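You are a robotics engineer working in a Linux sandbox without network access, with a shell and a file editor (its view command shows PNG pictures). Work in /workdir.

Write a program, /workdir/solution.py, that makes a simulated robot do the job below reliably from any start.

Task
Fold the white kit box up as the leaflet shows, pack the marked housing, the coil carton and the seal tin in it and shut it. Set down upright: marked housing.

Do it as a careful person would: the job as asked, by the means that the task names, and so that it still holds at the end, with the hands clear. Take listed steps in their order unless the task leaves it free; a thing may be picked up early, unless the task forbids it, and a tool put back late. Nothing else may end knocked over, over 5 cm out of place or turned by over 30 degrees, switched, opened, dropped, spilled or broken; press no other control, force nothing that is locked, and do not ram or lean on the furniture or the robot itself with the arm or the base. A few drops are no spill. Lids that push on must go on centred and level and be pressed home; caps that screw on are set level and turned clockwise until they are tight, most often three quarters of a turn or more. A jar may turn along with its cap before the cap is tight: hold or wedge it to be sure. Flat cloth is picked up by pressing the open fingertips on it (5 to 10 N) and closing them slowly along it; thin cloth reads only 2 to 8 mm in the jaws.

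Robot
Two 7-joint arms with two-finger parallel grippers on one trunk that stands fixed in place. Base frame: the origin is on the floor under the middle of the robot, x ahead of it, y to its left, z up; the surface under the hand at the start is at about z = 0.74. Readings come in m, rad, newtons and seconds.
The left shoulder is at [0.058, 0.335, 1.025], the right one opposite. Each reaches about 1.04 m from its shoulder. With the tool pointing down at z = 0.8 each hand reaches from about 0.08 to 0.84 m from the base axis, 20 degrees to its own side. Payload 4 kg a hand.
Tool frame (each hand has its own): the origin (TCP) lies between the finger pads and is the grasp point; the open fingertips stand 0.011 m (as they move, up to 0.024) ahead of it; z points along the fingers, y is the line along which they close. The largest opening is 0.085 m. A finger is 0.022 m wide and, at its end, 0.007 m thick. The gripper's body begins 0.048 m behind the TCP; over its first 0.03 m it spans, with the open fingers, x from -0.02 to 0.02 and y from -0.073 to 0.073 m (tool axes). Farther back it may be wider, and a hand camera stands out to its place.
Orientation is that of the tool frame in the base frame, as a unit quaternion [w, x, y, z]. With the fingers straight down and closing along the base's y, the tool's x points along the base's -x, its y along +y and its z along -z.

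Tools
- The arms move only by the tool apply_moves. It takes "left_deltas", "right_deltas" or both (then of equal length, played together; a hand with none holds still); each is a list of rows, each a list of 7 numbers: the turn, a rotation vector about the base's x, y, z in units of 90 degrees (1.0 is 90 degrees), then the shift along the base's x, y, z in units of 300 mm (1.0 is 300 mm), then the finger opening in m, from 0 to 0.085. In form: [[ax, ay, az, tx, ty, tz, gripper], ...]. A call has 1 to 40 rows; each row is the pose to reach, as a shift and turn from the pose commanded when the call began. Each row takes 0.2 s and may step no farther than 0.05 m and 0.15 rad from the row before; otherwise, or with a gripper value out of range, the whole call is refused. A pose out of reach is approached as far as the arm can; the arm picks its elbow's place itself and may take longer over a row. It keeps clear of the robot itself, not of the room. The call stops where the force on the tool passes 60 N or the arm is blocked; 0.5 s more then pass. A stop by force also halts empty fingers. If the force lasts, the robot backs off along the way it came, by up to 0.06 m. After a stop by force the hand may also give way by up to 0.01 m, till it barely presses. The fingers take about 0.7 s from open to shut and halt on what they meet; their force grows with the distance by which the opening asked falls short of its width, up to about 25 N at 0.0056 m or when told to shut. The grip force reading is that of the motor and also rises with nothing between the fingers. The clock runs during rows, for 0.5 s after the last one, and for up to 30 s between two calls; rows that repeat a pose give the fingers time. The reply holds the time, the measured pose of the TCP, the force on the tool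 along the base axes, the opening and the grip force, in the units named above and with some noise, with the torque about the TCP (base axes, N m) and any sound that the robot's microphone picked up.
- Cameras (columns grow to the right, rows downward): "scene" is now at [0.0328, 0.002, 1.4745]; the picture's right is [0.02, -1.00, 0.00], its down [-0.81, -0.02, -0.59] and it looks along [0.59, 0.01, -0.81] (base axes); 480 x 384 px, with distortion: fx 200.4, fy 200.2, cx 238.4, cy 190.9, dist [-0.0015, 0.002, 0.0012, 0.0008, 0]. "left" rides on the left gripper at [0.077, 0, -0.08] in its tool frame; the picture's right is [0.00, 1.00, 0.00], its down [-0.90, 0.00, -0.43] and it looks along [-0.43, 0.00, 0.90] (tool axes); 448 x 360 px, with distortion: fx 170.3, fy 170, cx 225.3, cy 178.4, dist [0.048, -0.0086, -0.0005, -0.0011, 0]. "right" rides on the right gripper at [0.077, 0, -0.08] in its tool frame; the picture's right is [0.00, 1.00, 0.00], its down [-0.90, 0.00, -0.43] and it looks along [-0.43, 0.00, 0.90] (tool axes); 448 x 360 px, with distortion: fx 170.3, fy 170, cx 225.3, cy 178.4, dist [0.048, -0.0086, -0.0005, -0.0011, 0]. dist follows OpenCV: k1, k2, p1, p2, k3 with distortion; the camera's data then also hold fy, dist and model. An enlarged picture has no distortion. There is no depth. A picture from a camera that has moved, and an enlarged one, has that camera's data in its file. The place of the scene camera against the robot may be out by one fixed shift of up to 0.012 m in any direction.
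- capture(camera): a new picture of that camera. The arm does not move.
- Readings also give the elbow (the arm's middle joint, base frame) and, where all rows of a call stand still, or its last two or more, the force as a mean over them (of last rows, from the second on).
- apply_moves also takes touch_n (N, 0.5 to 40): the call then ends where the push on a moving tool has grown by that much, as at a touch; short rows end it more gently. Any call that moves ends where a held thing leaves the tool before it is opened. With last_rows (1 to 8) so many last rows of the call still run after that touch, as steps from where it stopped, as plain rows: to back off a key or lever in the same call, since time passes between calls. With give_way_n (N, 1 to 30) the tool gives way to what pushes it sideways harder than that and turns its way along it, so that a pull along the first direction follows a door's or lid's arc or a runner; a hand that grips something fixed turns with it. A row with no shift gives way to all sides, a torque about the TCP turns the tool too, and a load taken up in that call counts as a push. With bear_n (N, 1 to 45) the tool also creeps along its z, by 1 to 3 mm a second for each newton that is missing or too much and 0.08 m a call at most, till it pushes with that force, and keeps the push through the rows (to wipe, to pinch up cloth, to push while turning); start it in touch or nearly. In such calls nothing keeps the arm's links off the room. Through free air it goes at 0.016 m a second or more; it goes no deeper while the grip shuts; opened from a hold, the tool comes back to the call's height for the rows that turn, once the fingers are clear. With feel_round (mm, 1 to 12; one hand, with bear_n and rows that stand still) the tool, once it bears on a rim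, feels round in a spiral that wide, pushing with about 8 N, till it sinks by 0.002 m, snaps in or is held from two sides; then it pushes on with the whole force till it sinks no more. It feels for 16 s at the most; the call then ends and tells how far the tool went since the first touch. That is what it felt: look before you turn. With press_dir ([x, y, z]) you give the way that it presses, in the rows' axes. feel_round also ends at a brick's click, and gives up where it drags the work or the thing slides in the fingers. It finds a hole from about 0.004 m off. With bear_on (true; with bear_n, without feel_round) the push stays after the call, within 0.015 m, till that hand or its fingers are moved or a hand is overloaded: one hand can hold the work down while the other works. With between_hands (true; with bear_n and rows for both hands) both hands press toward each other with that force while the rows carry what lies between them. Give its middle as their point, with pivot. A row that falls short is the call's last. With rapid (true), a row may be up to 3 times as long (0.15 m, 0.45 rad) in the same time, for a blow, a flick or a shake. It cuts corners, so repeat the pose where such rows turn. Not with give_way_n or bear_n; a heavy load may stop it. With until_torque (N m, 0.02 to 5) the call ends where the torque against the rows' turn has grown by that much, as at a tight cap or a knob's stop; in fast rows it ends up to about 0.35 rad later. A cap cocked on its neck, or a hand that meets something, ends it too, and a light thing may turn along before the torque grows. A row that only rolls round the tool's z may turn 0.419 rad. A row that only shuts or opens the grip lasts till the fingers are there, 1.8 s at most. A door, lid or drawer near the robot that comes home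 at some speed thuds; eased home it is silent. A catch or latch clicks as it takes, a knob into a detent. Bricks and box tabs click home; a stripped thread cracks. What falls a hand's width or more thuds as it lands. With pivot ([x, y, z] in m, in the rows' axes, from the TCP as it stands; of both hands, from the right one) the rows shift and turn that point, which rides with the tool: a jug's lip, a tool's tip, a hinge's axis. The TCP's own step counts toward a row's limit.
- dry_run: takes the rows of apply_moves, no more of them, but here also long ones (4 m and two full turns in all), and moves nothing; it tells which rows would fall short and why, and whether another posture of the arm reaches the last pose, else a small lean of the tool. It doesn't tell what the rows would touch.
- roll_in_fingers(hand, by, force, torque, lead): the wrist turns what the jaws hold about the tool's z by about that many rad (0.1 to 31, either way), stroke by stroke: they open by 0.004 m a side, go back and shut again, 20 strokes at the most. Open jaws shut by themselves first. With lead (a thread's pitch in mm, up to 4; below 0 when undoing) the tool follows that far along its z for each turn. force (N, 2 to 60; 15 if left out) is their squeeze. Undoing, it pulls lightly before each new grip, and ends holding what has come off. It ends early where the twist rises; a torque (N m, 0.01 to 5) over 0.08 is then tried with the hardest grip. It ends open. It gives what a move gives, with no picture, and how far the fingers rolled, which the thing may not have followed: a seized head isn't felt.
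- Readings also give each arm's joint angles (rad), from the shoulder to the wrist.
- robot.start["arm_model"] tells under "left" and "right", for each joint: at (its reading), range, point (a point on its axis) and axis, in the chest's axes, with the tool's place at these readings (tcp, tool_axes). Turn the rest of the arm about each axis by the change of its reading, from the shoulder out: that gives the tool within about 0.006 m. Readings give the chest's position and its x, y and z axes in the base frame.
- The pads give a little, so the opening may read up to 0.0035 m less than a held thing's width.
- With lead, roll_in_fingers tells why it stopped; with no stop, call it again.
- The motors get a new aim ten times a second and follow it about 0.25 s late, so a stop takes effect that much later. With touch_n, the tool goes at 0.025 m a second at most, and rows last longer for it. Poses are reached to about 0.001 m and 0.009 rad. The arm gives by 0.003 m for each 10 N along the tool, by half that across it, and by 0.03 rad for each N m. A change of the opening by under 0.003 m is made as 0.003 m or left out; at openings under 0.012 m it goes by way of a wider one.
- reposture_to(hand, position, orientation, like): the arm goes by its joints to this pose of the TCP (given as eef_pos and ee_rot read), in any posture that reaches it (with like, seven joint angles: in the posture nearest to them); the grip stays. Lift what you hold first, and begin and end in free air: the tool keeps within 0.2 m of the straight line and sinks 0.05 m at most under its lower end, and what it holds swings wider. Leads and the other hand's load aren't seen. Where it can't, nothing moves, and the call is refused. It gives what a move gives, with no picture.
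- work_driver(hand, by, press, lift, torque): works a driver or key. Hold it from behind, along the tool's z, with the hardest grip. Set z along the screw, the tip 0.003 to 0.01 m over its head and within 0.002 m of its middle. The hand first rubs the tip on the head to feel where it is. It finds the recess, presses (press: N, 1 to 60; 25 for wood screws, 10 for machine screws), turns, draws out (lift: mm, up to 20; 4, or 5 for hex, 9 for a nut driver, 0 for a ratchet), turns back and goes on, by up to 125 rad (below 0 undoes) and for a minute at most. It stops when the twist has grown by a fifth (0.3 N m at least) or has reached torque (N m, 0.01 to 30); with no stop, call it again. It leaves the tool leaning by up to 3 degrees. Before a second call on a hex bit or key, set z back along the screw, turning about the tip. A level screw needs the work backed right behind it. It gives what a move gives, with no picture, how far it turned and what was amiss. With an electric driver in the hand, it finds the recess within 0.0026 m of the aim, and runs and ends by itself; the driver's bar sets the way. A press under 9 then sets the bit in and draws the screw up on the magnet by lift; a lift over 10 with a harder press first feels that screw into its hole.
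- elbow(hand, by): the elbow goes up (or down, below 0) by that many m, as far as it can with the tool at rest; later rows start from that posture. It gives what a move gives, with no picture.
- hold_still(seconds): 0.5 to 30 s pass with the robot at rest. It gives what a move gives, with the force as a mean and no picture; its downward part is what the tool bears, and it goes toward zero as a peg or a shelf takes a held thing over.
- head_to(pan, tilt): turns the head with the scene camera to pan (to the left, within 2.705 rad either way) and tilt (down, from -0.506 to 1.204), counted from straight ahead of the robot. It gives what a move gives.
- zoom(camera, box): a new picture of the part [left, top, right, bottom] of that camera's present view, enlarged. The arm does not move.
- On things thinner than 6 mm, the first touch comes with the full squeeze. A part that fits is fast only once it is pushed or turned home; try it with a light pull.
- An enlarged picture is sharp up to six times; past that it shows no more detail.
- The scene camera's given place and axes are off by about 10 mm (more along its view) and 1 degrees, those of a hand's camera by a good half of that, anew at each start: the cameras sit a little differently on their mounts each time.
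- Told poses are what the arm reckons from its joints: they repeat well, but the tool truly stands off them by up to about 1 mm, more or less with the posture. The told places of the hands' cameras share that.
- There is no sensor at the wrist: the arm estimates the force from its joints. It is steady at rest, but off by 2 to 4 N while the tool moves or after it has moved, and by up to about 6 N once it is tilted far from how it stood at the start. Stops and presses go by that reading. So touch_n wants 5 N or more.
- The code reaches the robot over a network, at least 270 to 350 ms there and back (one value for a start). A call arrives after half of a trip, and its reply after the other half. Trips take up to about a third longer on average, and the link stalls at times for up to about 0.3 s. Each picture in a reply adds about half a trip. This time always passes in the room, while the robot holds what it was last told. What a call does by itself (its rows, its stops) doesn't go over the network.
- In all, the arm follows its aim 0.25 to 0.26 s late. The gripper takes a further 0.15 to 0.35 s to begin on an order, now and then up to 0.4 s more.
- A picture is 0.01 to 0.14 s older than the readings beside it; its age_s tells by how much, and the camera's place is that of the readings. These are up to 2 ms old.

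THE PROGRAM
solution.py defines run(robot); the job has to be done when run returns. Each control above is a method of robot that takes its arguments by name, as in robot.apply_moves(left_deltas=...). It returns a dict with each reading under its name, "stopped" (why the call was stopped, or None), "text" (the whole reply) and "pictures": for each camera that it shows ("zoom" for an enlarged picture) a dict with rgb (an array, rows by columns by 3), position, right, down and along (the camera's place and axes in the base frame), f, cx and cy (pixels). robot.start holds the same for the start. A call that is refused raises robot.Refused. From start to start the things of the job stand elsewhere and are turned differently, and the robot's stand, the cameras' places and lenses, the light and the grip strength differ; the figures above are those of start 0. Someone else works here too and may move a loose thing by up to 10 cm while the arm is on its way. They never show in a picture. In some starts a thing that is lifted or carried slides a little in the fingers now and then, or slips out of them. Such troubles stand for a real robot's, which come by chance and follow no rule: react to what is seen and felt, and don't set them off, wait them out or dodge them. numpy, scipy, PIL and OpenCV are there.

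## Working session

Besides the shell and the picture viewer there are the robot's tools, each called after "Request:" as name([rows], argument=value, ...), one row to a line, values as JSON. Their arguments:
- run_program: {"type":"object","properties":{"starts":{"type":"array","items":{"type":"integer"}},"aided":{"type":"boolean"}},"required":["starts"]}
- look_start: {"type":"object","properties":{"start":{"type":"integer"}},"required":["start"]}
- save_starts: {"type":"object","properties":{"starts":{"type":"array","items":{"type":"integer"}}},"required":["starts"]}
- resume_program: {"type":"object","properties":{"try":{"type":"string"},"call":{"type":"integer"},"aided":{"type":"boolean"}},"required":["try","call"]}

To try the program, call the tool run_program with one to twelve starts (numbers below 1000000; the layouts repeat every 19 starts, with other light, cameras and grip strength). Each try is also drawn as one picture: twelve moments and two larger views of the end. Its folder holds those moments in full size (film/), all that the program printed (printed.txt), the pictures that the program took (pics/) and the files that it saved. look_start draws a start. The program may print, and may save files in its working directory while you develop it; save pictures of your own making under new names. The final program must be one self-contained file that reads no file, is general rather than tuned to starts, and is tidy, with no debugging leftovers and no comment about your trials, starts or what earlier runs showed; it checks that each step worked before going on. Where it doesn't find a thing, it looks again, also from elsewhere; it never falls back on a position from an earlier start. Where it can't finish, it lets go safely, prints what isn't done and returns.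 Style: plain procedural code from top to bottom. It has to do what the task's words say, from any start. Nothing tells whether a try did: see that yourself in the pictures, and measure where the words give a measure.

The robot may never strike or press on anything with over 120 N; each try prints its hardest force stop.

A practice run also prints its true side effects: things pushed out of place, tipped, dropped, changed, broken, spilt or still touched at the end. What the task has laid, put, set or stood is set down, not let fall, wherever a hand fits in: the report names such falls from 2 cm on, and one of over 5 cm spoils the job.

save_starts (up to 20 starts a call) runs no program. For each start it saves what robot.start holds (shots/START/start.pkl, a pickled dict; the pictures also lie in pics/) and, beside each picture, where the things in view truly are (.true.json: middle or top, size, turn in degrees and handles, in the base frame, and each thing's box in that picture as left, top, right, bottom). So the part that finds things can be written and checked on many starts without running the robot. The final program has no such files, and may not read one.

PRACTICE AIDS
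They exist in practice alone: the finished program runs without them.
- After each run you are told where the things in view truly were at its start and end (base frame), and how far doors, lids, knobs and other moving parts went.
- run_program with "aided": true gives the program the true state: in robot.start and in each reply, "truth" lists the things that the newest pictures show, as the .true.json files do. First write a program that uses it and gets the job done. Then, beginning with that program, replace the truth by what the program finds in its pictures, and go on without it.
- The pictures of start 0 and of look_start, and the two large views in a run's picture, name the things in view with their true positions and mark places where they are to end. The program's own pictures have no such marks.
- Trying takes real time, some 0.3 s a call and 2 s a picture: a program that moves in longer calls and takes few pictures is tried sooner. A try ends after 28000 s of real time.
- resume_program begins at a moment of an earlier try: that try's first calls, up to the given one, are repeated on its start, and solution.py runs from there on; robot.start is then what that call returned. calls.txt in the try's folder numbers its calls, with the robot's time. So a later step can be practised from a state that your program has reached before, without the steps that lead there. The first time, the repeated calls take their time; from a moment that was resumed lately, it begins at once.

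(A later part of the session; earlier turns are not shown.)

```bash
cd /workdir; cat dev/p5_pack.py; cat dev/p9_run.py; cat dev/dbg.py; cat dev/mk.py; cat dev/dropx.sh
```

```text
# ---------------------------------------------------------------- packing

# The ways to grip each item, the best first: its width between the fingers, and the hand's yaw against its length.
GRIPS = {'marked housing': [(28, 0), (60, 90)], 'coil carton': [(50, 90), (36, 0)],
         'seal tin': [(48, 0), (48, -45), (48, -90), (48, -135)]}
GRIP_HEIGHT = {'marked housing': 7, 'coil carton': 11, 'seal tin': 7}  # of the fingertips
# Each item's place in the box, and the hand's yaws that suit there.
SPOTS = {'marked housing': (-6, 3, [-90]), 'coil carton': (-46, 4, [0, -180]), 'seal tin': (40, 4, [0])}
CARRY = 52  # a carried item's height over the table: just clear of the walls


def azimuth(at):
    return np.degrees(np.arctan2(at[1] - SHOULDER['right'][1], at[0] - SHOULDER['right'][0]))


def easy_yaw(at, yaw):
    """Of a yaw and its opposite, the one that the right wrist can take over a place."""
    most = azimuth(at) - 10
    return most - (most - yaw) % 180


def over(at, yaw, height, gap, lean=0):
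    """The right hand's pose over a place, leaning back as far as its reach asks."""
    stretch = np.hypot(at[0] - SHOULDER['right'][0], at[1] - SHOULDER['right'][1]) - 700
    turn = down(yaw, max(lean, stretch / 5), azimuth(at) + 180)
    return base_pose((*at[:2], S['table'] + height), turn, gap)


def hover(at, yaw, height):
    """Takes the open right hand over a place, turning it the way round that its wrist can take."""
    lifted, goal = raised('right', height), over(at, yaw, height, 85)
    x, y, _ = lifted[1].apply([0, 1, 0])
    turn = yaw + 90 - np.degrees(np.arctan2(y, x))
    move(right=[lifted, ((lifted[0] + goal[0]) / 2, about_z(turn / 2) * lifted[1], 85), goal])


def find_item(name):
    """Roughly where an item stands: seen by the head, or else by the right hand from over the table."""
    for _ in range(2):
        at = spot(table_view(), name)
        if at is not None:
            return at
        park()
    for station in ((330, -130), (560, -130), S['place'][:2]):
        hover(station, azimuth(station) - 40, 160)
        at = spot(take('right', (0, 0, 448, 360), False), name)
        if at is not None:
            return at
    raise Snag('the %s is not to be seen' % name)


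def hand_view():
    return take('right', (56, 45, 392, 315), False)


def sight(name, at, yaw, floor):
    """An item's place, measured from above. Where glare hides a part of it, the hand looks from other sides."""
    for aside_by in (0, 60, 120):
        hover(at, easy_yaw(at, yaw - aside_by), 75)
        view = hand_view()
        place = fit_item(view, name, floor); item_log('sight', name, place)
        if place is not None:
            return vec(*place[:2], azimuth(place) - 12) if name == 'seal tin' else place
        seen = spot(view, name)
        at = at if seen is None else seen
    raise Snag('the %s is not to be seen whole' % name)


def in_box(at):
    x, y, _ = to_box((*at[:2], 0))
    return abs(x) < 70 and -44 < y < 48


def obstacles(view, name):
    """Circles (x, y, radius) that cover the other items, the box's raised panels and what the fingers have come down on."""
    others = {other: spot(view, other) for other in ITEMS if other != name}
    rims = np.concatenate([np.linspace(under, np.roll(under, -1, 0), 12).reshape(-1, 3) for under, _ in folded(S['folds']).values()])
    return ([(*at, ITEMS[other][0] / 2) for other, at in others.items() if at is not None]
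            + [(x, y, 6) for x, y, _ in to_base(rims)[rims[:, 2] > 8]] + S['felt'])


def finger_places(place, grip):
    return place[:2] + np.outer((-1, 1), cs(place[2] + grip[1] + 90)) * (grip[0] / 2 + 12)


def best_grip(name, place, circles):
    """The first way to grip an item that leaves room for both fingers, or else the one that leaves the most."""
    def room(grip):
        return min([13] + [np.linalg.norm(finger_places(place, grip) - (x, y), axis=1).min() - radius for x, y, radius in circles])

    return max(GRIPS[name], key=room)


def check_grip():
    if not -6 < measured('right')[2] - S['held']['width'] < 3:
        raise Snag('the %s is not in the fingers' % S['held']['name'])


def pick_up(name, view):
    """Takes an item with the right hand and lifts it."""
    circles = obstacles(view, name)
    at = spot(view, name)
    place = vec(*(find_item(name) if at is None else at), 0)
    floor, play = (CARD, 10) if in_box(place) else (0, 18)
    yaw = azimuth(place) - 12
    for _ in range(4):
        before, seen_from, place = place, yaw, sight(name, place, yaw, floor)
        grip = best_grip(name, place, circles)
        width, yaw = grip[0], easy_yaw(place, place[2] + grip[1])
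        if np.linalg.norm(place[:2] - before[:2]) < 6 and abs(yaw - seen_from) < 10:
            break

    def at(z, gap=width - 12):
        return over(place, yaw, z + GRIP_HEIGHT[name], gap, 10 * (name == 'seal tin'))

    hover(place, yaw, 75)
    move(right=[at(60, width + play)] + [at(45, width + play)] * 2)
    if move(right=at(floor, width + play), touch=9):
        S['felt'] += [(x, y, 0) for x, y in finger_places(place, grip)]
        raise Snag('the fingers come down on something')
    S['held'] = {'name': name, 'width': width, 'yaw': yaw, 'from': at}
    move(right=[at(floor)] * 6); item_log('grip', name)
    check_grip()
    move(step=15, right=at(CARRY)); item_log('lift', name)
    check_grip()


def set_down(at):
    """Carries the held item to a place, lowers it until it stands and lets go. at gives the hand's pose for its height."""
    name = S['held']['name']
    move(step=25, right=at(CARRY)); item_log('carried', name)
    check_grip()
    touched = move(right=at(-5), touch=6); item_log('down', name)
    check_grip()
    if not touched or S['right'][0][2] - at(0)[0][2] > 17:
        raise Snag('the %s does not come to stand' % name)
    move(right=[(*S['right'][:2], S['held']['width'] + 6)] * 5)
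    S['held'] = None
    move(step=15, right=raised('right', 75)); item_log('released', name)


def put_aside(view):
    """Sets the held item down on a part of the table that is free in a view and out of the work's way."""
    held, at = S['held'], tips('right')[:2]
    hue = from_above(view, cv2.GaussianBlur(view['image'], (0, 0), 1)) / view['wood']
    bare = (hue.max(2) < 1.17 * hue.min(2)) & (hue[..., 1] < 1.5) & (from_above(view, view['clear']) > 0.5)
    to_work = np.min([np.linalg.norm(GRID - point[:2], axis=2) for point in to_base(working_room())], 0)
    room = np.minimum(distances(~bare), to_work)
    reach = np.linalg.norm(GRID - SHOULDER['right'][:2], axis=2)
    cost = np.linalg.norm(GRID - at, axis=2) + 20 * np.maximum(0, 70 - room) + 20 * np.maximum(0, np.abs(reach - 480) - 180)
    free = GRID[np.unravel_index(cost.argmin(), cost.shape)]; log('  clearing', held['name'], at, free)
    turn = about_z(min(0, azimuth(free) - 10 - held['yaw'])) * S['right'][1]
    set_down(lambda z: base_pose((*free, S['table'] + GRIP_HEIGHT[held['name']] + z), turn, held['width'] - 12))
    park()


def clear_room():
    """Moves items that lie where the fingers will work."""
    for name, size in ITEMS.items():
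        view = table_view()
        at = spot(view, name)
        if at is not None and np.linalg.norm(to_base(working_room())[:, :2] - at, axis=1).min() < size[0] / 2:
            park()
            view = table_view()
            pick_up(name, view)
            put_aside(view)


def upright(view):
    """Does the housing show its yellow cap on its top?"""
    red, green, blue = np.moveaxis(view['image'], 2, 0)
    body = cv2.morphologyEx(item_colour(view, 'marked housing'), cv2.MORPH_OPEN, np.ones((5, 5)))
    if not body.any():
        return False
    body = cv2.fillConvexPoly(body, cv2.convexHull(cv2.findNonZero(body)), 1) > 0
    cap = (green > 2 * blue) & (green > 0.65 * red) & (red > 0.4); log('  cap', (cap & body).sum() / body.sum())
    return (cap & body).sum() > 0.05 * body.sum()


def pack(name):
    """Puts an item in its place in the box. One that can only be taken the wrong way round is first moved into the open."""
    x, y, yaws = SPOTS[name]
    for _ in range(3):
        view = table_view()
        pick_up(name, view)
        if S['held']['width'] == GRIPS[name][0][0]:
            break
        put_aside(view)
    else:
        raise Snag('there is no room to grip the %s' % name)
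    yaw = S['held']['yaw']
    turn = about_z(min(yaws, key=lambda goal: abs(goal - yaw)) - yaw) * S['right'][1]

    def at(z):
        return pose((x, y, GRIP_HEIGHT[name] + z), turn, GRIPS[name][0][0] - 12)

    move(step=25, right=at(CARRY))
    check_grip()
    look()
    set_down(at)
    if name == 'marked housing' and not upright(hand_view()):
        raise Snag('the housing does not stand upright')
    park()
    look()
    at = find_item(name); log('  packed', to_box((*at, 0))[:2])
    if not in_box(at):
        raise Snag('the %s is not in the box' % name)


# ---------------------------------------------------------------- the job

def begin(robot):
    S.clear()
    S.update(robot=robot, reply=robot.start, heard='', held=None, felt=[], table=740.0, folds={}, colours={},
             error={name: np.zeros(7) for name in ('scene', *HANDS)})
    for hand in HANDS:
        S[hand] = measured(hand)


def let_go():
    """Puts a held item back where it stood, and takes both hands off the box and away."""
    if S['held'] and measured('right')[2] > S['held']['width'] - 6:
        try:
            move(right=raised('right', CARRY))
            set_down(S['held']['from'])
        except Snag:
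            move(right=shifted('right', (0, 0, -CARRY - 10)), touch=6, roughly=True)
    S['held'] = None
    for hand in HANDS:
        point, turn, gap = measured(hand)
        if gap > S[hand][2] + 3:
            move(**{hand: [(point, turn, min(85, gap + 12))] * 4}, roughly=True)
        if tips(hand)[2] < S['table'] + 150:
            move(step=15, **{hand: (point - turn.apply([0, 0, 25]), turn, S[hand][2])}, roughly=True)
    park()


def take_stock():
    """After a snag: finds the box again and makes room round it."""
    find_box(S['place'][2] + np.arange(-40, 41, 10))
    look()
    if fold('front wall') < 80:
        clear_room()


STEPS = [('get ready', get_ready), ('lay the blank out', lay_out), ('make room', clear_room),
         ('raise the sides', raise_sides), ('turn the back ears in', turn_back_ears_in),
         ('turn the front ears in', turn_front_ears_in), ('raise the front wall', raise_front),
         ('roll the front wall over', roll_over), ('raise the wings', raise_wings), ('raise the flap', raise_flap),
         *[('pack the ' + name, pack, name) for name in ITEMS], ('shut the lid', shut_lid)]


def run(robot):
    begin(robot)
    for number, (what, step, *arguments) in enumerate(STEPS):
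        if skip(what): continue
        for attempt in range(5):
            try:
                if attempt:
                    let_go()
                if attempt and number > 1:
                    take_stock()
                step(*arguments)
                break
            except (Snag, robot.Refused) as snag:
                print('Could not %s: %s.' % (what, snag)); log('SNAG', what, str(snag)[:150])
        else:
            print('Not done: ' + ', '.join(what for what, *_ in STEPS[number:]) + '.')
            try:
                let_go()
            except (Snag, robot.Refused) as snag:
                print('The hands are not clear: %s.' % snag)
            return
    print('The box is folded, packed and shut.')

# ======================================================== practice wrapper
import pickle, time, traceback
np.set_printoptions(precision=1, suppress=True, linewidth=200)
LOG = []; D = {'n': 0, 'truth': {}, 'saves': {}}
def log(*a):
    LOG.append(' '.join(str(x) for x in a)); open('log.txt', 'w').write('\n'.join(LOG) + '\n')
NAMES = {'left side': ('side', -1), 'right side': ('side', 1), 'left front ear': ('ear', -1, -1), 'right front ear': ('ear', 1, -1), 'left back ear': ('ear', -1, 1), 'right back ear': ('ear', 1, 1), 'front wall': 'front wall', 'wall top': 'wall top', 'inner wall': 'inner wall', 'back wall': 'back wall', 'lid': 'lid', 'lid flap': 'flap', 'left lid wing': ('wing', -1), 'right lid wing': ('wing', 1)}
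SHORT = dict(zip(NAMES.values(), 'Ls Rs LFe RFe LBe RBe F T I B Lid Fl Lw Rw'.split()))
PIV = {'left side': (-81.5, 0), 'right side': (81.5, 0), 'front wall': (0, -61.5), 'back wall': (0, 61.5)}
def true_state(r=None):
    T = {t['name']: t for t in (r or S['reply']).get('truth', [])}
    folds = {NAMES[n[14:]]: t['now'] for n, t in T.items() if n[14:] in NAMES}
    if 'white kit box' not in T: return None, folds, T
    b = T['white kit box']; A = [(0, 0)]; B = [b['centre'][:2]]
    for n, p in PIV.items():
        if 'white kit box ' + n in T: A.append(p); B.append(T['white kit box ' + n]['pivot'][:2])
    A = np.array(A, float); B = 1000 * np.array(B); yaw = b['yaw']
    if len(A) > 2:
        a = (A - A.mean(0)) @ [1, 1j]; c = (B - B.mean(0)) @ [1, 1j]
        yaw += wrap(np.degrees(np.angle((c * a.conj()).sum())) - yaw) * 0.5
    xy = B.mean(0) - about_z(yaw).apply([*A.mean(0), 0])[:2]
    return vec(*xy, yaw), folds, T
def ftxt(f): return ' '.join('%s=%.0f' % (SHORT[k], f[k]) for k in SHORT if k in f and abs(f[k]) > 0.6)
def state(tag=''):
    p, f, T = true_state(); r = S['reply']
    if 'place' not in S: return
    h = ' '.join('%s %s F%s g%.0f' % (k[0].upper(), ','.join('%.0f' % v for v in to_box(tips(k))), ','.join('%.0f' % v for v in about_z(-S['place'][2]).apply(r[k + '_wrist_force'])), measured(k)[2]) for k in HANDS)
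    log('  %s t%.0f' % (tag, r['t']), ftxt(f), '' if p is None else 'off %.1f,%.1f,%.1f' % (*to_box([*p[:2], 0])[:2], wrap(p[2] - S['place'][2])), '|', h)
class Spy:
    def __init__(s, robot): s.r = robot; s.start = robot.start; s.Refused = robot.Refused; D['calls'] = 0
    def __getattr__(s, k):
        def call(**kw):
            r = getattr(s.r, k)(**kw); D['calls'] += 1
            if k == 'zoom' and 'truth' in r: S['reply']['truth'] = r['truth']
            if r.get('stopped') and 'as was asked' not in r['stopped']: log('   STOP', r['stopped'][:70])
            for key in r:
                if 'out of reach' in key or key == 'heard': log('   KEY', key, str(r[key])[:150])
            return r
        return call
_take = take
def take(name, frame, *a):
    v = _take(name, frame, *a); D['n'] += 1
    keep = {k: v[k] for k in ('name', 'rgb', 'at', 'f', 'axes', 'centre')}
    rep = {k: x for k, x in S['reply'].items() if k not in ('pictures', 'text')}
    pickle.dump({'view': keep, 'reply': rep, 'S': {k: x for k, x in S.items() if k not in ('robot', 'reply', 'head', 'held')}}, open('v%03d.pkl' % D['n'], 'wb'))
    return v
def checkpoint(tag):
    D['saves'][tag] = (S['reply']['t'], pickle.dumps({k: ({**x, 'rgb': np.zeros(x['rgb'].shape[:2] + (0,))} if k == 'head' else x) for k, x in S.items() if k not in ('robot', 'reply')}))
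    pickle.dump(D['saves'], open('saves.pkl', 'wb'))

_agreement = agreement
def agreement(*a):
    D['q'] = _agreement(*a); return D['q']
_look = look
def look(*a):
    b = S['place']
    try: _look(*a)
    finally:
        p, f, T = true_state()
        log('  look v%d moved %.1f q%.2f s%.2f' % (D['n'], np.linalg.norm(S['place'][:2] - b[:2]), *D['q']), '' if p is None else 'err %.1f,%.1f,%.1f' % (*to_box([*p[:2], 0])[:2], wrap(p[2] - S['place'][2])), *['%s=%.0f(%s)' % (SHORT[n], fold(n), '%.0f' % f[n] if n in f else '?') for n in (a[0] if a else ())])
def steps(*fs):
    for f in fs:
        checkpoint(f.__name__); log(f.__name__); f()
def item_views():
    v = table_view()
    for n in ITEMS:
        at = spot(v, n); log(n, at)
        for z, yaw in ((110, -10), (60, -90)):
            move(right=base_pose((*at, S['table'] + z), down(yaw), 85), roughly=True); take('right', (56, 0, 392, 270))
        head_view([(*at, 750)])
    park()
def item_log(tag, name, place=0):
    t = true_state()[2].get(name); txt = ''
    if t is not None:
        c = 1000 * vec(*t['centre']); p, q, g = measured('right')
        if place is None: txt = 'NONE res %.1f' % np.abs(D.get('fit', vec(9))).mean()
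        elif np.ndim(place): txt = 'err %s' % vec(*(place[:2] - c[:2]), (place[2] - t['yaw'] + 90) % 180 - 90)
        else: txt = 'in tool %s' % q.inv().apply(c - p)
        txt += ' box %s yaw %.0f' % (to_box(c), t['yaw'] - S['place'][2]) + ''.join(' %s=%s' % (k, t[k]) for k in t if 'tilt' in k)
    log('  %s %s t%.0f' % (tag, name[-6:], S['reply']['t']), txt, 'g%.1f F%.0f fz%.0f tipz %.1f' % (measured('right')[2], S['reply']['right_grasp_force'], bearing('right'), tips('right')[2] - S['table']))
def skip(what):
    if D.get('from') and what != D['from']: return True
    D['from'] = None
    if what == D.get('until'): raise Exception('until')
    checkpoint(what); log(what.upper())
_run = run
def drop(name, x, y):
    pick_up(name, table_view())
    yaw = S['held']['yaw']
    turn = about_z(min(SPOTS[name][2], key=lambda goal: abs(goal - yaw)) - yaw) * S['right'][1]
    w = S['held']['width']
    move(step=25, right=pose((x, y, GRIP_HEIGHT[name] + CARRY), turn, w - 12))
    move(right=[(*S['right'][:2], w + 16)] * 7); S['held'] = None
    move(right=raised('right', 110)); park(); table_view(); item_log('dropped at %d' % y, name)
def truth_views(name):
    table_view(); t = true_state()[2].get(name)
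    if t is None: log('unseen', name); return
    at = 1000 * vec(*t['centre'])[:2]
    for k in (0, 60, 120, 175):
        hover(at, azimuth(at) - 12 - k, 85); hand_view()
    log(name, 'views to', D['n'], t); park()
#!/usr/bin/env python3
"""mk.py                 clean solution.py
mk.py JOB [run:start 'step'] ['until step']   whole job with logging, from a checkpoint on
mk.py 'code' [run:start checkpoint]"""
import sys, glob, pickle, re
src = ''.join(open(f).read() for f in sorted(glob.glob('/workdir/dev/p[0-9]*.py')))
clean = re.sub(r'(?m)^ *(state\(|log\(|item_log\(|D\[|if skip\().*\n', '', src)
clean = re.sub(r'(?m); (state|log|item_log)\(.*$', '', clean)
open('/workdir/dev/core.py', 'w').write(clean)
if len(sys.argv) == 1:
    open('/workdir/solution.py', 'w').write(clean); sys.exit()
src += open('/workdir/dev/dbg.py').read()
open('/workdir/dev/full.py', 'w').write(src)
res = ''
if len(sys.argv) > 2 and sys.argv[2]:
    d = glob.glob('/workdir/runs/%03d_start%s' % (int(sys.argv[2].split(':')[0]), (sys.argv[2] + ':*').split(':')[1]))[0]
    t, blob = pickle.load(open(d + '/saves.pkl', 'rb'))[sys.argv[3]]
    calls = [l.split()[0] for l in open(d + '/calls.txt') if l.split()[0].isdigit() and abs(float(l.split()[1]) - t) < 0.11]
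    res = 'S.update(pickle.loads(%r)); D["from"] = %r' % (blob, sys.argv[3])
    print(d, t, 'call', calls)
code = '_run(Spy(robot))' if sys.argv[1] == 'JOB' else 'begin(Spy(robot))\n' + sys.argv[1]
src += '''
_begin = begin
def begin(robot):
    _begin(robot); D['until'] = %r; %s
def run(robot):
    try:
%s
    except Exception as e: log('ERR', traceback.format_exc()[-600:])
    log('end t%%.0f cpu %%.0f' %% (S['reply']['t'], time.process_time()))
''' % (sys.argv[4] if len(sys.argv) > 4 else None, res, '\n'.join('        ' + l for l in code.split('\n')))
open('/workdir/solution.py', 'w').write(src)
python3 /workdir/dev/mk.py "
for name, x, d in zip(ITEMS, (0, -50, 48), ($1, $2, $3)): drop(name, x, -58 + d)
for name in ITEMS: truth_views(name)
" 51:59 'pack the marked housing'
```

```bash
cd /workdir; cat dev/p3_layout.py dev/p4_fold.py dev/p6_lid.py
```

```text
# ---------------------------------------------------------------- laying the blank out

def working_room():
    """Box-frame points that cover the blank and the room round it that the fingers need."""
    zones = ((152, -125, 260), (90, -160, -125), (30, -225, -160))
    return np.array([(x, y, 0) for half, low, high in zones for x in np.linspace(-half, half, half // 10)
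                     for y in np.linspace(low, high, (high - low) // 20 + 2)])


def distances(taken):
    """For each cell of GRID, how far it is to the nearest one that is taken."""
    return 4 * cv2.distanceTransform((~taken).astype(np.uint8), cv2.DIST_L2, 5)


def survey(view):
    """The table's near edge, and maps of the distance to the leaflet and to the items."""
    blank = cv2.dilate(from_above(view, drawn(view, S['place'], S['folds'])), np.ones((5, 5))) > 0.2
    white = (from_above(view, view['clear'] * view['white']) > 0.7) & ~blank & (GRID[..., 0] > S['place'][0])
    leaflet = cv2.morphologyEx(white.astype(np.uint8), cv2.MORPH_OPEN, np.ones((5, 5))) > 0
    items = np.zeros_like(leaflet)
    for name, size in ITEMS.items():
        at = spot(view, name)
        if at is not None:
            items |= np.linalg.norm(GRID - at, axis=2) < size[0] / 2 + 3
    image = from_above(view, view['image'])
    top = cv2.morphologyEx(((image[..., 0] > 1.2 * image[..., 2]) | blank).astype(np.uint8), cv2.MORPH_OPEN, np.ones((9, 9)))
    ahead = np.abs(GRID[0, :, 1] - 170) < 200
    return np.median(GRID[top[:, ahead].argmax(0), 0, 0]) + 8, distances(leaflet), distances(items)


def room_at(room, points):
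    cells = np.clip(np.round((points[..., :2] - GRID[0, 0]) / 4).astype(int), 0, np.array(room.shape) - 1)
    return room[cells[..., 0], cells[..., 1]]


def plan_slide(view):
    """Places of the blank along a way to where both hands can work on it, squared up with its lid to the left."""
    edge, to_leaflet, to_items = survey(view)
    zone, outline = working_room(), np.concatenate([under for under, _ in folded({}).values()])

    def awkwardness(goal):
        room = min(room_at(to_items, zone + goal).min(), room_at(to_leaflet, zone + goal).min() - 12)
        stretch = np.linalg.norm((goal - SHOULDER['right'])[:2]) - 695
        return (max(0, 16 - room) ** 2 + 3 * max(0, edge + 145 - goal[0]) + 2 * max(0, stretch)
                + 0.2 * abs(goal[0] - 460) + 0.25 * abs(goal[1] - 140))

    goal = min((vec(x, y, 0) for x in range(320, 561, 5) for y in range(110, 251, 5)), key=awkwardness)
    yaw, middle = wrap(S['place'][2]), vec(*BLANK_MIDDLE, 0)

    def way(via):
        knots = np.array([(*to_base(middle)[:2], yaw), (*via, yaw), (*via, 0), goal + middle])
        legs = np.concatenate([np.linspace(a, b, 13)[1:] for a, b in zip(knots, knots[1:])])
        c, s = cs(legs[:, 2])
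        return legs - np.c_[c * middle[0] - s * middle[1], s * middle[0] + c * middle[1], 0 * c]

    def risk(places):
        turns = Rot.from_euler('z', places[:, 2], degrees=True).as_matrix()
        points = outline @ turns.transpose(0, 2, 1) + places[:, None]
        room = np.minimum(room_at(np.minimum(to_leaflet, to_items), points), points[..., 0] - 125).min(1)
        lengths = np.linalg.norm(np.diff(np.r_[[(*S['place'][:2], yaw)], places], axis=0) * (1, 1, 3), axis=1)
        return (lengths * (1 + (np.maximum(0, 25 - room) / 5) ** 2)).sum()

    return min((way((x, y)) for x in np.arange(edge + 130, 620, 15) for y in range(60, 381, 15)), key=risk)


def slide_blank(places):
    """Takes the blank along a way by the left hand's open fingertips, pressed on a side panel.

    There they stand close to the corners that the panel rests on, so that the blank also turns with them.
    """
    start = vec(*S['place'][:2], wrap(S['place'][2]))
    places = places[np.abs(places[:, 2] - start[2]) <= 48]
    midway = (start[2] + places[-1, 2]) / 2
    side, hand_yaw = -np.sign(cs(midway)[0]), 180 * (midway < -2)
    if min(np.linalg.norm(to_base(vec(108 * side, 0, 0), place)[:2] - SHOULDER['left'][:2]) for place in [start, *places]) < 250:
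        side = -side

    def on_side(place, height):
        return base_pose(to_base(vec(108 * side, 0, height), place), down(place[2] + hand_yaw), 85)

    move(left=[on_side(start, 120), on_side(start, 20)])
    if not move(left=on_side(start, -20), touch=8):
        raise Snag('the table was not felt')
    S['table'] = tips('left')[2] - CARD - 1
    move(left=[on_side(place, -2) for place in [start, *places, places[-1]]] + [on_side(places[-1], 15)], step=18)


def lay_out():
    """Squares the flat blank up in front of the robot and calibrates the cameras on it."""
    park()
    S['place'] = search_table(table_view(), range(-180, 180, 10))
    calibrate({'left': [(-70, 0, 170, 20), (20, 0, 170, 140)]})
    for stroke in range(16):
        places = plan_slide(find_box(range(-180, 180, 10)))
        log('plan', S['place'], places[[11, 35]].ravel(), S['table'])
        if stroke and np.linalg.norm(places[-1, :2] - S['place'][:2]) < 12 and abs(wrap(S['place'][2])) < 4:
            break
        slide_blank(places)
        park()
    else:
        raise Snag('the blank does not go where it is pushed')
    S['place'][2] = wrap(S['place'][2])
    calibrate({'left': [(-70, 100, 170, 10), (-50, -60, 90, 10), (50, 20, 170, 165)],
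               'right': [(-60, -110, 140, -10), (-50, -70, 60, -10), (0, -80, 120, -90), (40, -110, 120, -170)]})


# ---------------------------------------------------------------- folding

def fold(name):
    return S['folds'].get(name, 0)


def front(wall, top, inner):
    return {'front wall': wall, 'wall top': top, 'inner wall': inner}


def aside(hand):
    """The way up and out of the head's view of the box."""
    where = (0, 300, 110) if hand == 'left' else (0, -230, 100)
    return way_back(hand, pose(where, down(10 * SIDE[hand]), S[hand][2]), 75)


def press(hand, x, y, turn, force=29, height=CARD):
    """Brings the shut fingers down on the box and leaves them pushing."""
    def at(z):
        return pose((x, y, height + z), turn)

    move(**{hand: [raised(hand, 75), at(80 - height / 2), at(30), at(6)]})
    free = bearing(hand)
    move(**{hand: [at(1), at(-3), at(-7), at(-7)]})
    push = bearing(hand) - free
    if push < 4:
        raise Snag('the %s hand does not feel the box' % hand)
    stiffness = np.clip(push / max(to_box(tips(hand))[2] - height + 7, 1), 1.1, 3.5)
    move(step=5, **{hand: [at(-7 - np.clip((force - push) / stiffness, -5, 17))] * 2})
    look()
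    state('press f0 %.0f k %.1f' % (free, stiffness))


def break_crease(name, finger, width, outward, lean, low):
    """Lifts a flat panel off the table: a left fingertip presses against its free edge and carries it up by friction."""
    def arc(angle):
        return finger(width * cs(angle)[0] - 12, low + width * cs(angle)[1], lean)

    def pushed_back():
        return np.dot(S['reply']['left_wrist_force'][:2], cs(outward + S['place'][2]))

    held = S['right']
    for _ in range(5):
        if fold(name) > 10:
            return
        move(left=[raised('left', 75), finger(width + 7, 80, lean), finger(width + 7, 12, lean)])
        free = pushed_back()
        move(step=6, left=[finger(width + 6, low, lean)] * 2)
        move(step=4, left=[arc(0)] * 2, right=shifted('right', 6.6 * vec(*cs(outward), 0))); state('push')
        move(step=6, left=[arc(angle) for angle in np.linspace(5, 43, 8)]); state('arc')
        S['folds'][name] = 15 if pushed_back() - free > 5 else 2
        move(step=10, left=[finger(width + 7, width * cs(43)[1] - 3, lean), finger(width + 7, 4, lean)], right=held)
        look()


def raise_panel(name, finger, width, most, dwell, enough, leans):
    """Folds a panel over by its outer face, holds it there so that the crease takes a set, and lets it come back.

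    leans are the hand's at the start of the fold and at its end.
    """
    def arc(angle):
        c, s = cs(angle)
        return finger((width - 9.5) * c + 1.5 * s, 1.5 + (width - 9.5) * s - 1.5 * c, np.interp(angle, (45, 95), leans))

    beside = finger(width + 7, 4, leans[0])
    if np.linalg.norm(beside[0] - S['left'][0]) > 50:
        move(left=[raised('left', 75), finger(width + 7, 80, leans[0])])
    move(step=20, left=beside)
    move(step=12, left=[finger(width, 3, leans[0])] + [arc(angle) for angle in np.linspace(15, most, 12)]); state('over')
    wait(dwell)
    move(step=20, left=[arc(angle) for angle in np.linspace(most, 0.47 * most, 5)[1:]])
    move(left=aside('left'))
    if angle_of(name, 0.58 * most) < enough:
        raise Snag('a panel of the box does not stay up')


def edge_of_fingers(crease, sx, y):
    """Poses for the shut fingers' narrow side, so far out from a crease along y and so high.

    A lean is outward; below 0 it is away from the other hand instead.
    """
    def finger(out, z, lean):
        turn = down(0, lean, 90 - 90 * sx) if lean > 0 else down(0, -lean, 90)
        return pose((sx * (crease + out), y, z), turn, 0, (11 * sx, 0, 0))
    return finger


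def outer_finger(x, crease, sy, gap):
    """Poses for the pad of the open hand's outer finger, so far out from a crease along x and so high."""
    def finger(out, z, lean):
        return pose((x, crease + sy * out, z), down(0, lean, 90 * sy), gap, (0, sy * gap / 2, 0))
    return finger


def raise_sides():
    press('right', 0, -42, down(0, 35, -90))
    for sx, y in ((-1, -10), (1, 25)):
        if fold(('side', sx)) < 72:
            break_crease(('side', sx), edge_of_fingers(81.5, sx, y), 41.8, 90 - 90 * sx, 0, -2)
            raise_panel(('side', sx), edge_of_fingers(81.5, sx, 25), 41.8, 143, 8, 72, (8, 0))


def turn_ear(hand, sx, sy):
    """The shut fingers sweep an ear round its upright crease."""
    def at(angle, z=10):
        c, s = cs(angle)
        point = vec(sx * 84, sy * 58.3) + 36 * vec(-sx * s, sy * c) + (1.5 + 11 * abs(c) + 8 * abs(s)) * vec(sx * c, sy * s)
        return pose((*point, z), down(0, 12, 90 * sy))

    if fold(('ear', sx, sy)) > 72:
        return
    move(**{hand: [raised(hand, 75), at(-25, 80), at(-25)]})
    move(step=15, **{hand: [at(angle) for angle in np.linspace(0, 155, 11)]}); state('ear over')
    wait(3)
    move(step=25, **{hand: [at(angle) for angle in np.linspace(155, 75, 4)[1:]] + [at(75, 75)]})
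    move(**{hand: aside(hand)})
    if angle_of(('ear', sx, sy), 88) < 72:
        raise Snag('an ear does not stay in')


def turn_back_ears_in():
    if bearing('right') < 15:
        press('right', 0, -42, down(0, 35, -90))
    for sx in (1, -1):
        turn_ear('left', sx, 1)
    move(right=aside('right'))


def turn_front_ears_in():
    press('left', 0, 42, down(0, 35, 90))
    for sx in (1, -1):
        turn_ear('right', sx, -1)


def raise_front():
    """Curls the front's last panel up by its free edge, then lifts the front wall by it."""
    finger, width = outer_finger(0, -61.5, -1, 60), 89.5

    def arc(angle):
        return finger(width * cs(angle)[0] - 10, width * cs(angle)[1], 12)

    if bearing('left') < 15:
        press('left', 0, 42, down(0, 35, 90))
    if fold('inner wall') < 20:
        held = S['left']
        move(right=[raised('right', 75), finger(width + 9, 70, 12), finger(width + 9, 12, 12)])
        move(step=6, right=[finger(width + 7, 0, 12)] * 2)
        move(step=4, right=[arc(0)] * 2, left=shifted('left', (0, -5.5, 0))); state('front push')
        move(step=6, right=[arc(angle) for angle in range(3, 19, 3)]
             + [finger(*at) for at in ((68, 33, 14), (60, 37, 16), (50, 40, 18), (44, 40, 20))]); state('front curl')
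        move(step=20, right=[finger(70, 35, 25), finger(110, 25, 35)], left=held)
        look(front(1, 8, 38), front(0, 4, 20), front(0, 0, 0))
        if fold('wall top') + fold('inner wall') < 24:
            raise Snag('the front does not come off the table')
    move(right=[raised('right', 40), finger(110, 25, 35)])
    move(step=20, right=finger(80, 7, 40))
    move(step=8, right=[finger(56, 7, 40)] + [finger(52 * cs(angle)[0] + 1, 52 * cs(angle)[1], 40 - angle / 9)
                                              for angle in (12, 20, 28, 36, 44, 52, 60, 70, 80, 90)]); state('front up')
    wait(2)
    move(step=20, right=[finger(20, 50, 30), finger(50, 48, 30), finger(110, 52, 35), finger(150, 35, 38)])
    look(front(30, 4, 28), front(15, 4, 28), front(1, 8, 38))
    if fold('front wall') < 15:
        raise Snag('the front wall does not stay up')


def roll_over():
    """The right hand's fingers roll the front over the ears and pinch it shut; the left hand presses its tabs home."""
    def inner(x, out, z, gap):
        return pose((x, -61.5 - out, z), down(0, 38, -90), gap, (0, gap / 2, 0))

    def outer(out, z, lean, gap):
        return pose((-45, -61.5 - out, z), down(0, lean, -90), gap, (0, -gap / 2, 0))

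    def pinch(z, gap=0):
        return pose((-45, -58.1, z), down(), gap)

    def on_top(z):
        return pose((52, to_box(tips('right'))[1] + 1, z), down(0, 40, 90))

    if bearing('left') < 15:
        press('left', 0, 42, down(0, 35, 90))
    move(right=[raised('right', 50), inner(0, 100, 75, 60), inner(0, 96, 48, 60)])
    move(step=8, right=[inner(0, out, z, 60) for out, z in ((60, 50), (40, 56), (20, 60), (5, 61), (-10, 61))]); state('roll')
    look(front(87, 11, 45), front(35, 4, 28))
    if fold('front wall') < 70:
        raise Snag('the front wall does not come up')
    move(right=[inner(0, -10, 61, gap) for gap in (55, 50, 45, 42)])
    move(step=10, right=inner(-45, -10, 61, 42)); state('narrow')
    move(step=5, right=outer(4.5, 36, 38, 42)); state('upright')
    for out, z, lean, gap in ((4, 33, 25, 40), (3.5, 29, 12, 36), (3, 24, 0, 31), (2.5, 17, 0, 23), (2, 12, 0, 16), (1.5, 9, 0, 9)):
        move(step=5, right=[outer(out, z, lean, S['right'][2])] + [outer(out, z, lean, gap)] * 2); state('down %d' % z)
    S['heard'] = ''
    move(right=[pinch(9)] * 4); state('pinch')
    move(right=[pinch(z) for z in (4, 4, 4, -2, -2, -2, -8, -8, -8)]); state('drag')
    move(left=[raised('left', 40), pose((50, 20, 75), down(0, 40, 90)), on_top(68)])
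    move(left=on_top(53))
    for z in range(44, 15, -6):
        move(step=4, left=[on_top(z)] * 2); state('top %d' % z)
        if bearing('left') > (28 if S['heard'].count('click') > 1 else 42):
            break
    move(right=[pinch(8)] * 2 + [pinch(8, 30)] * 4)
    move(step=15, right=pinch(75, 30)); state('open')
    move(right=aside('right'))
    move(left=aside('left'))
    S['folds'].update({name: 89 for name in PANELS if name[0] == 'side' or name[0] == 'ear' and name[2] < 0})
    look(front(90, 85, 95), front(70, 45, 95), front(52, 30, 70), front(45, 10, 45), front(30, 4, 28))
    if fold('front wall') < 80:
        S['folds'].update({name: 78 for name in PANELS if name[0] == 'side'})
        raise Snag('the tabs do not click home')
    S['folds'].update(front(90, 85, 95))


def raise_wings():
    press('right', 0, 126, down(0, 35, -90))
    for sx, y in ((-1, 158), (1, 182)):
        if fold(('wing', sx)) < 89:
            break_crease(('wing', sx), edge_of_fingers(77.3, sx, y), 34, 90 - 90 * sx, 0, -1 - sx)
            raise_panel(('wing', sx), edge_of_fingers(77.3, sx, 182), 34, 161, 6, 89, (8, -10))


def raise_flap():
    press('right', -25, 158, down(0, 35, -90))
    finger = outer_finger(20, 217.8, 1, 24)
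    break_crease('flap', finger, 34, 90, 12, 0)
    raise_panel('flap', finger, 34, 108, 3, 45, (22, 22))
    move(right=aside('right'))
    park()


# ---------------------------------------------------------------- shutting the lid

def lid(back, top, flap):
    return {'back wall': back, 'lid': top, 'flap': flap}


def on_lid(back, top, along):
    """A point (y, z) of the lid's outer face, so far from its crease, for the angles of the back wall and the lid."""
    return vec(61.5, 1.5) + 43.1 * vec(*cs(back)) + along * vec(*cs(back + top)) + 1.5 * vec(*cs(back + top - 90))


def behind_lid(point, lean, gap, offset):
    """The left hand's pose at a point (y, z) on the box's middle line, its wrist turned away from its stop."""
    return pose((0, *point), down(180, lean, 90), gap, (0, -offset, 0))


def leading_finger(point, lean=50, gap=0):
    return behind_lid(point, lean, gap, -gap / 2 - 7)


def raise_lid():
    """With the right hand holding the front wall down, the left lifts the lid by its end, gets under it and stands it up."""
    length = 157.8

    def finger(out, z, lean):
        return behind_lid((61.5 + out, z), lean, 60, 30)

    def arc(angle):
        return finger(length * cs(angle)[0] - 7 - angle / 5, 4.5 + length * cs(angle)[1], 33)

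    # The right wrist winds the long way round, to where its camera is out of the lid's way.
    move(right=[raised('right', 110)] + [pose((0, -170, 110), down(yaw)) for yaw in (-90, -180, -270)])
    look()
    press('right', 0, -61, down(90, 22, -90), 26, 47)
    if fold('back wall') < 20:
        move(left=[raised('left', 90), finger(length + 35, 90, 33), finger(length + 35, 20, 33)])
        move(step=20, left=[finger(length + 22, 6, 33)] + [finger(length + 5, 4.5, 33)] * 2)
        move(step=4, left=[arc(0)] * 2); state('lid push')
        move(step=8, left=[arc(angle) for angle in (2, 4, 7, 10, 14, 18, 23)]); state('lid arc')
        wait(2)
        move(step=20, left=[finger(length + 5, 55, 33), finger(length + 40, 50, 33), finger(length + 60, 110, 45)]); state('lid rel')
    move(left=[raised('left', 110)] + [leading_finger(point) for point in ((288, 110), (288, 60), (258, 16))])
    move(step=12, left=leading_finger((209.5, 15))); state('lid under')
    move(step=12, left=[leading_finger(on_lid(back, 25, 104) - (0, 9 * (back < 50))) for back in (5, 10, 20, 30, 45, 60, 75, 92)])
    state('lid up')
    wait(3)
    S['folds'].update({name: 90 for name in PANELS if name[0] == 'ear'})
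    look(lid(91, 27, fold('flap')), lid(5, 0, fold('flap')))
    if fold('back wall') < 70:
        raise Snag('the lid does not come up')


def shut_lid():
    """The left hand spans the back wall and the lid and lowers the lid, while the right tucks its flap in."""
    def lowered(top, lean=None):
        y, z = on_lid(91, top - 1, 72)
        return behind_lid((y, z), lean or np.degrees(np.arccos((64.5 - y) / 80)), 80, -40)

    def tucking(y, z, lean=10):
        return pose((0, y, z), down(90, lean, -90), 0, (-11, 0, 0))

    raise_lid()
    move(step=12, left=leading_finger(on_lid(92, 28, 72), 45))
    move(left=[leading_finger(on_lid(92, 28, 72), 45, gap) for gap in (14, 26, 38, 50, 60, 70, 80, 80)]); state('opened')
    move(step=8, left=[lowered(36, 50), lowered(45, 48), lowered(52, 44)]); state('lid 52')
    move(step=10, right=[tucking(-50, 62, 22)] * 2)
    move(step=20, right=tucking(-85, 64, 12))
    move(step=6, left=[lowered(58, 40), lowered(65)]); state('lid low')
    move(step=4, right=[tucking(y, z) for y, z in ((-72, 62), (-64, 55), (-56, 51), (-46, 50))]); state('flap in')
    move(step=4, left=[lowered(72), lowered(79)]); state('flap down')
    move(step=15, right=[tucking(-60, 52), tucking(-100, 70)]); state('flap left')
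    move(step=4, left=[lowered(85), lowered(90)]); state('home')
    wait(5)
    move(step=4, left=[shifted('left', (0, 3, 4)), shifted('left', (0, 6, 12))])
    move(step=20, left=shifted('left', (0, 30, 70)))
    park()
    look(lid(90, 90, 88), lid(88, 80, 95), lid(80, 68, 70), lid(56, 48, 58)); state('shut')
    if fold('back wall') + fold('lid') < 175:
        raise Snag('the lid does not stay shut')
```

```bash
cd /workdir; cat dev/w17.py; cat dev/vw.py; cat dev/sum.sh; ls runs | tail -30; cat runs/052_start59/log.txt; cat runs/053_start59/log.txt
```

```text
import sys; sys.path.insert(0,'/workdir/dev')
from vw import *
I=[]
for r in map(int,sys.argv[1:]):
    fs=files(r)
    for k,name in zip((-15,-10,-5),ITEMS):
        hv=load(fs[k],False); t=true_state()[2][name]; c=1000*vec(*t['centre']); at=spot(hv,name,True)
        print(r,name,'spot err',None if at is None else at-c[:2],end=' ')
        vs=[load(fs[k+i],False) for i in range(1,5)]; t0=time.time()
        o=fit_tumbled(vs,name,c[:2]+(6,-6)); print('res %.2f %.1fs'%(np.abs(D['fit']).mean(),time.time()-t0),end=' ')
        if o is None: print(None); continue
        m,q=o; up=q.apply([0,0,1]); print('err',m-c,'tilt %.0f/%s'%(np.degrees(np.arccos(up[2])),t.get('tilt')),'up',up,'x',q.apply([1,0,0]),t['yaw'])
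        for v in vs[:2]:
            a=(255*np.clip(v['image'][...,::-1]*.85,0,1)).astype('uint8').copy(); P=project(v,q.apply(shape_of(name))+m)
            cv2.polylines(a,[cv2.convexHull(P.astype(np.int32))],True,(0,255,0),1); p0,p1=project(v,np.array([m,m+30*up])).astype(int); cv2.line(a,tuple(p0),tuple(p1),(0,0,255),2)
            I.append(cv2.getRectSubPix(a,(160,160),tuple(map(float,p0))))
sheet(I,6)
import sys,time,glob; sys.path.insert(0,'/workdir/dev')
from full import *
COL={}
def load(f,card=True):
    d=pickle.load(open(f,'rb')); S.clear(); S.update(d['S']); S['reply']=d['reply']; v=d['view']
    S.setdefault('colours',COL)
    return worked_up(v,card)
def show(v,place=None,folds=None):
    a=(255*np.clip(v['image'][...,::-1]*0.85,0,1)).astype('uint8')
    b=np.dstack([v['white'],v['white'],drawn(v,place,folds or {}) if place is not None else v['white']]); b=(255*b*(0.4+0.6*v['clear'][...,None])).astype('uint8')
    e=cv2.Canny((v['clear']*255).astype('uint8'),50,100)>0; a[e]=(0,255,0)
    return cv2.resize(np.hstack([a,b]),(960,384))
def sheet(I,c=2):
    while len(I)%c: I.append(I[0]*0)
    cv2.imwrite('/workdir/pics/a.png',np.vstack([np.hstack(I[i:i+c]) for i in range(0,len(I),c)]))
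def files(run,start='*'): return sorted(glob.glob('/workdir/runs/%03d_start%s/v*.pkl'%(run,start)))
#!/bin/bash
cd /workdir; n=${1:-$(ls -d runs/* | sort | tail -1 | cut -c6-8)}; date
for d in runs/${n}_*; do echo "== ${d#*_}: $(tail -1 $d/log.txt) | $(tail -1 $d/printed.txt | cut -c1-40) | $(grep -E '^  open t' $d/log.txt | grep -oE ' (T|I)=[0-9]+' | tr -d '\n') | arcs $(grep -E '^  (push|arc) t' $d/log.txt | awk '{if($1=="push"){delete a; for(i=3;i<=NF;i++) if(split($i,k,"=")==2) a[k[1]]=k[2]} else {o="none"; for(i=3;i<=NF;i++) if(split($i,k,"=")==2 && k[1]~/^(Ls|Rs|Lw|Rw|Fl)$/ && k[2]-a[k[1]]>2) o=$i; printf "%s ", o}}') | $(grep -E '^  shut t' $d/log.txt | grep -oE ' (B|Lid|Fl)=[0-9]+' | tr -d '\n')"; grep -E "SNAG|ERR|out of reach|clearing" $d/log.txt | cut -c1-170 | uniq -c; done
045_start46
045_start47
045_start52
045_start53
045_start54
045_start55
046_start39
046_start41
046_start47
046_start53
046_start55
047_start39
047_start47
047_start53
047_start56
047_start59
047_start61
048_start47
049_start47
050_start59
051_start39
051_start47
051_start56
051_start57
051_start59
051_start60
051_start62
051_start63
052_start59
053_start59
  sight ousing t417 err [ 0.4  0.3 -0.8] box [ 134.1 -211.4   15.7] yaw -148 tilt=0 g85.0 F0 fz-0 tipz 73.4
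  sight ousing t424 err [-1.8 -0.8 -0.5] box [ 134.1 -211.4   15.7] yaw -148 tilt=0 g85.0 F0 fz-1 tipz 74.8
  grip ousing t433 in tool [ 2.5  0.2 13.8] box [ 134.1 -209.4   15.7] yaw -148 tilt=0 g27.9 F39 fz-0 tipz 6.9
  lift ousing t435 in tool [ 2.1  0.6 13.5] box [ 134.1 -211.4   67.7] yaw -148 tilt=0 g27.9 F40 fz-2 tipz 58.6
  dropped at -73 ousing t446 in tool [266.8 385.1 245.4] box [  30.4 -122.5   13.7] yaw 77 tilt=90 g85.0 F0 fz-0 tipz 249.4
  sight carton t452 err [-0.2  1.3 -0.1] box [-148.4 -196.8   14.7] yaw 82 tilt=0 g85.0 F0 fz-0 tipz 75.2
  sight carton t455 err [-0.1  1.  -0.1] box [-148.4 -196.8   14.7] yaw 82 tilt=0 g85.0 F0 fz0 tipz 74.7
  grip carton t464 in tool [-0.  -0.1 17.6] box [-148.5 -195.8   14.7] yaw 82 tilt=0 g49.9 F40 fz-0 tipz 12.5
  lift carton t465 in tool [-0.1 -0.3 17.2] box [-148.5 -195.8   67.7] yaw 82 tilt=0 g49.9 F40 fz-2 tipz 65.1
  dropped at -73 carton t477 in tool [348.1 364.  233.6] box [-49.6 -88.8  24.7] yaw 91 tilt=90 g85.0 F0 fz0 tipz 249.9
  sight al tin t481 err [-0.5  0.8 77.2] box [-135.7 -357.5    9.7] yaw 62 tilt=0 g85.0 F0 fz0 tipz 74.4
  grip al tin t489 in tool [-0.6 -0.1 17.2] box [-135.7 -356.5   10.7] yaw 61 tilt=0 g47.5 F40 fz-2 tipz 7.6
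  lift al tin t492 in tool [-0.6  0.5 17.8] box [-136.7 -356.6   62.7] yaw 61 tilt=3 g47.5 F40 fz0 tipz 60.2
  dropped at -73 al tin t504 in tool [135.3 470.  233.6] box [ 185.  -137.9   23.7] yaw -16 tilt=88 g85.0 F0 fz-1 tipz 249.6
marked housing views to 16 {'name': 'marked housing', 'centre': [0.444, 0.086, 0.754], 'size': [0.06, 0.028, 0.032], 'yaw': 75.0, 'tilt': 90, 'foot_top_z': [0.74, 0.768]}
coil carton views to 21 {'name': 'coil carton', 'centre': [0.365, 0.123, 0.765], 'size': [0.05, 0.036, 0.03], 'yaw': 89.0, 'tilt': 90, 'foot_top_z': [0.74, 0.79]}
seal tin views to 26 {'name': 'seal tin', 'centre': [0.598, 0.067, 0.764], 'size': [0.048, 0.048, 0.021], 'yaw': -18.0, 'tilt': 88, 'foot_top_z': [0.73, 0.798]}
end t567 cpu 2
  sight ousing t418 err [ 0.2  0.5 -0.4] box [ 134.1 -211.4   15.7] yaw -148 tilt=0 g85.0 F0 fz-0 tipz 75.3
  sight ousing t426 err [-1.9 -0.8 -0.5] box [ 134.1 -211.4   15.7] yaw -148 tilt=0 g85.0 F0 fz-1 tipz 74.2
  grip ousing t434 in tool [ 2.3  0.6 14. ] box [ 134.1 -211.4   15.7] yaw -148 tilt=0 g27.9 F40 fz-1 tipz 7.1
  lift ousing t436 in tool [ 2.5  0.2 13.5] box [ 134.1 -210.4   68.7] yaw -148 tilt=0 g27.9 F40 fz-2 tipz 59.6
  dropped at -43 ousing t447 in tool [347.4 438.3 223.3] box [ -0.3 -30.4  35.7] yaw -90 tilt=50 g85.0 F0 fz0 tipz 249.3
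  sight carton t453 err [-0.4  1.5 -0.1] box [-148.4 -196.8   14.7] yaw 82 tilt=0 g85.0 F0 fz-1 tipz 75.3
  sight carton t456 err [-0.3  1.2 -0.2] box [-148.4 -196.8   14.7] yaw 82 tilt=0 g85.0 F0 fz-1 tipz 75.0
  grip carton t465 in tool [-0.7  0.4 17.4] box [-148.5 -194.8   14.7] yaw 82 tilt=0 g49.9 F40 fz-1 tipz 12.3
  lift carton t467 in tool [-1.9 -0.4 16.9] box [-147.5 -195.8   67.7] yaw 82 tilt=0 g49.9 F40 fz-2 tipz 64.8
  dropped at -43 carton t478 in tool [389.  414.  233.7] box [-49.5 -23.8  27.7] yaw -60 tilt=90 g85.0 F0 fz-0 tipz 249.8
  sight al tin t482 err [ -0.6   0.8 -18.8] box [-135.7 -357.5    9.7] yaw 62 tilt=0 g85.0 F0 fz1 tipz 74.2
  grip al tin t490 in tool [-0.2 -0.3 17.7] box [-136.7 -356.6   10.7] yaw 62 tilt=0 g47.5 F40 fz-1 tipz 8.2
  lift al tin t492 in tool [-0.2 -0.2 17.7] box [-136.7 -356.6   62.7] yaw 62 tilt=4 g47.5 F40 fz-0 tipz 60.2
  dropped at -43 al tin t504 in tool [330.4 499.7 248.1] box [46.6  7.1 12.7] yaw -27 tilt=180 g85.0 F0 fz-1 tipz 250.5
marked housing views to 16 {'name': 'marked housing', 'centre': [0.416, 0.181, 0.776], 'size': [0.06, 0.028, 0.032], 'yaw': -91.0, 'tilt': 48, 'foot_top_z': [0.743, 0.809]}
coil carton views to 21 {'name': 'coil carton', 'centre': [0.367, 0.188, 0.768], 'size': [0.05, 0.036, 0.03], 'yaw': -82.0, 'tilt': 90, 'foot_top_z': [0.743, 0.793]}
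seal tin views to 26 {'name': 'seal tin', 'centre': [0.464, 0.216, 0.753], 'size': [0.048, 0.048, 0.021], 'yaw': -29.0, 'tilt': 180, 'foot_top_z': [0.743, 0.764]}
end t566 cpu 2
```

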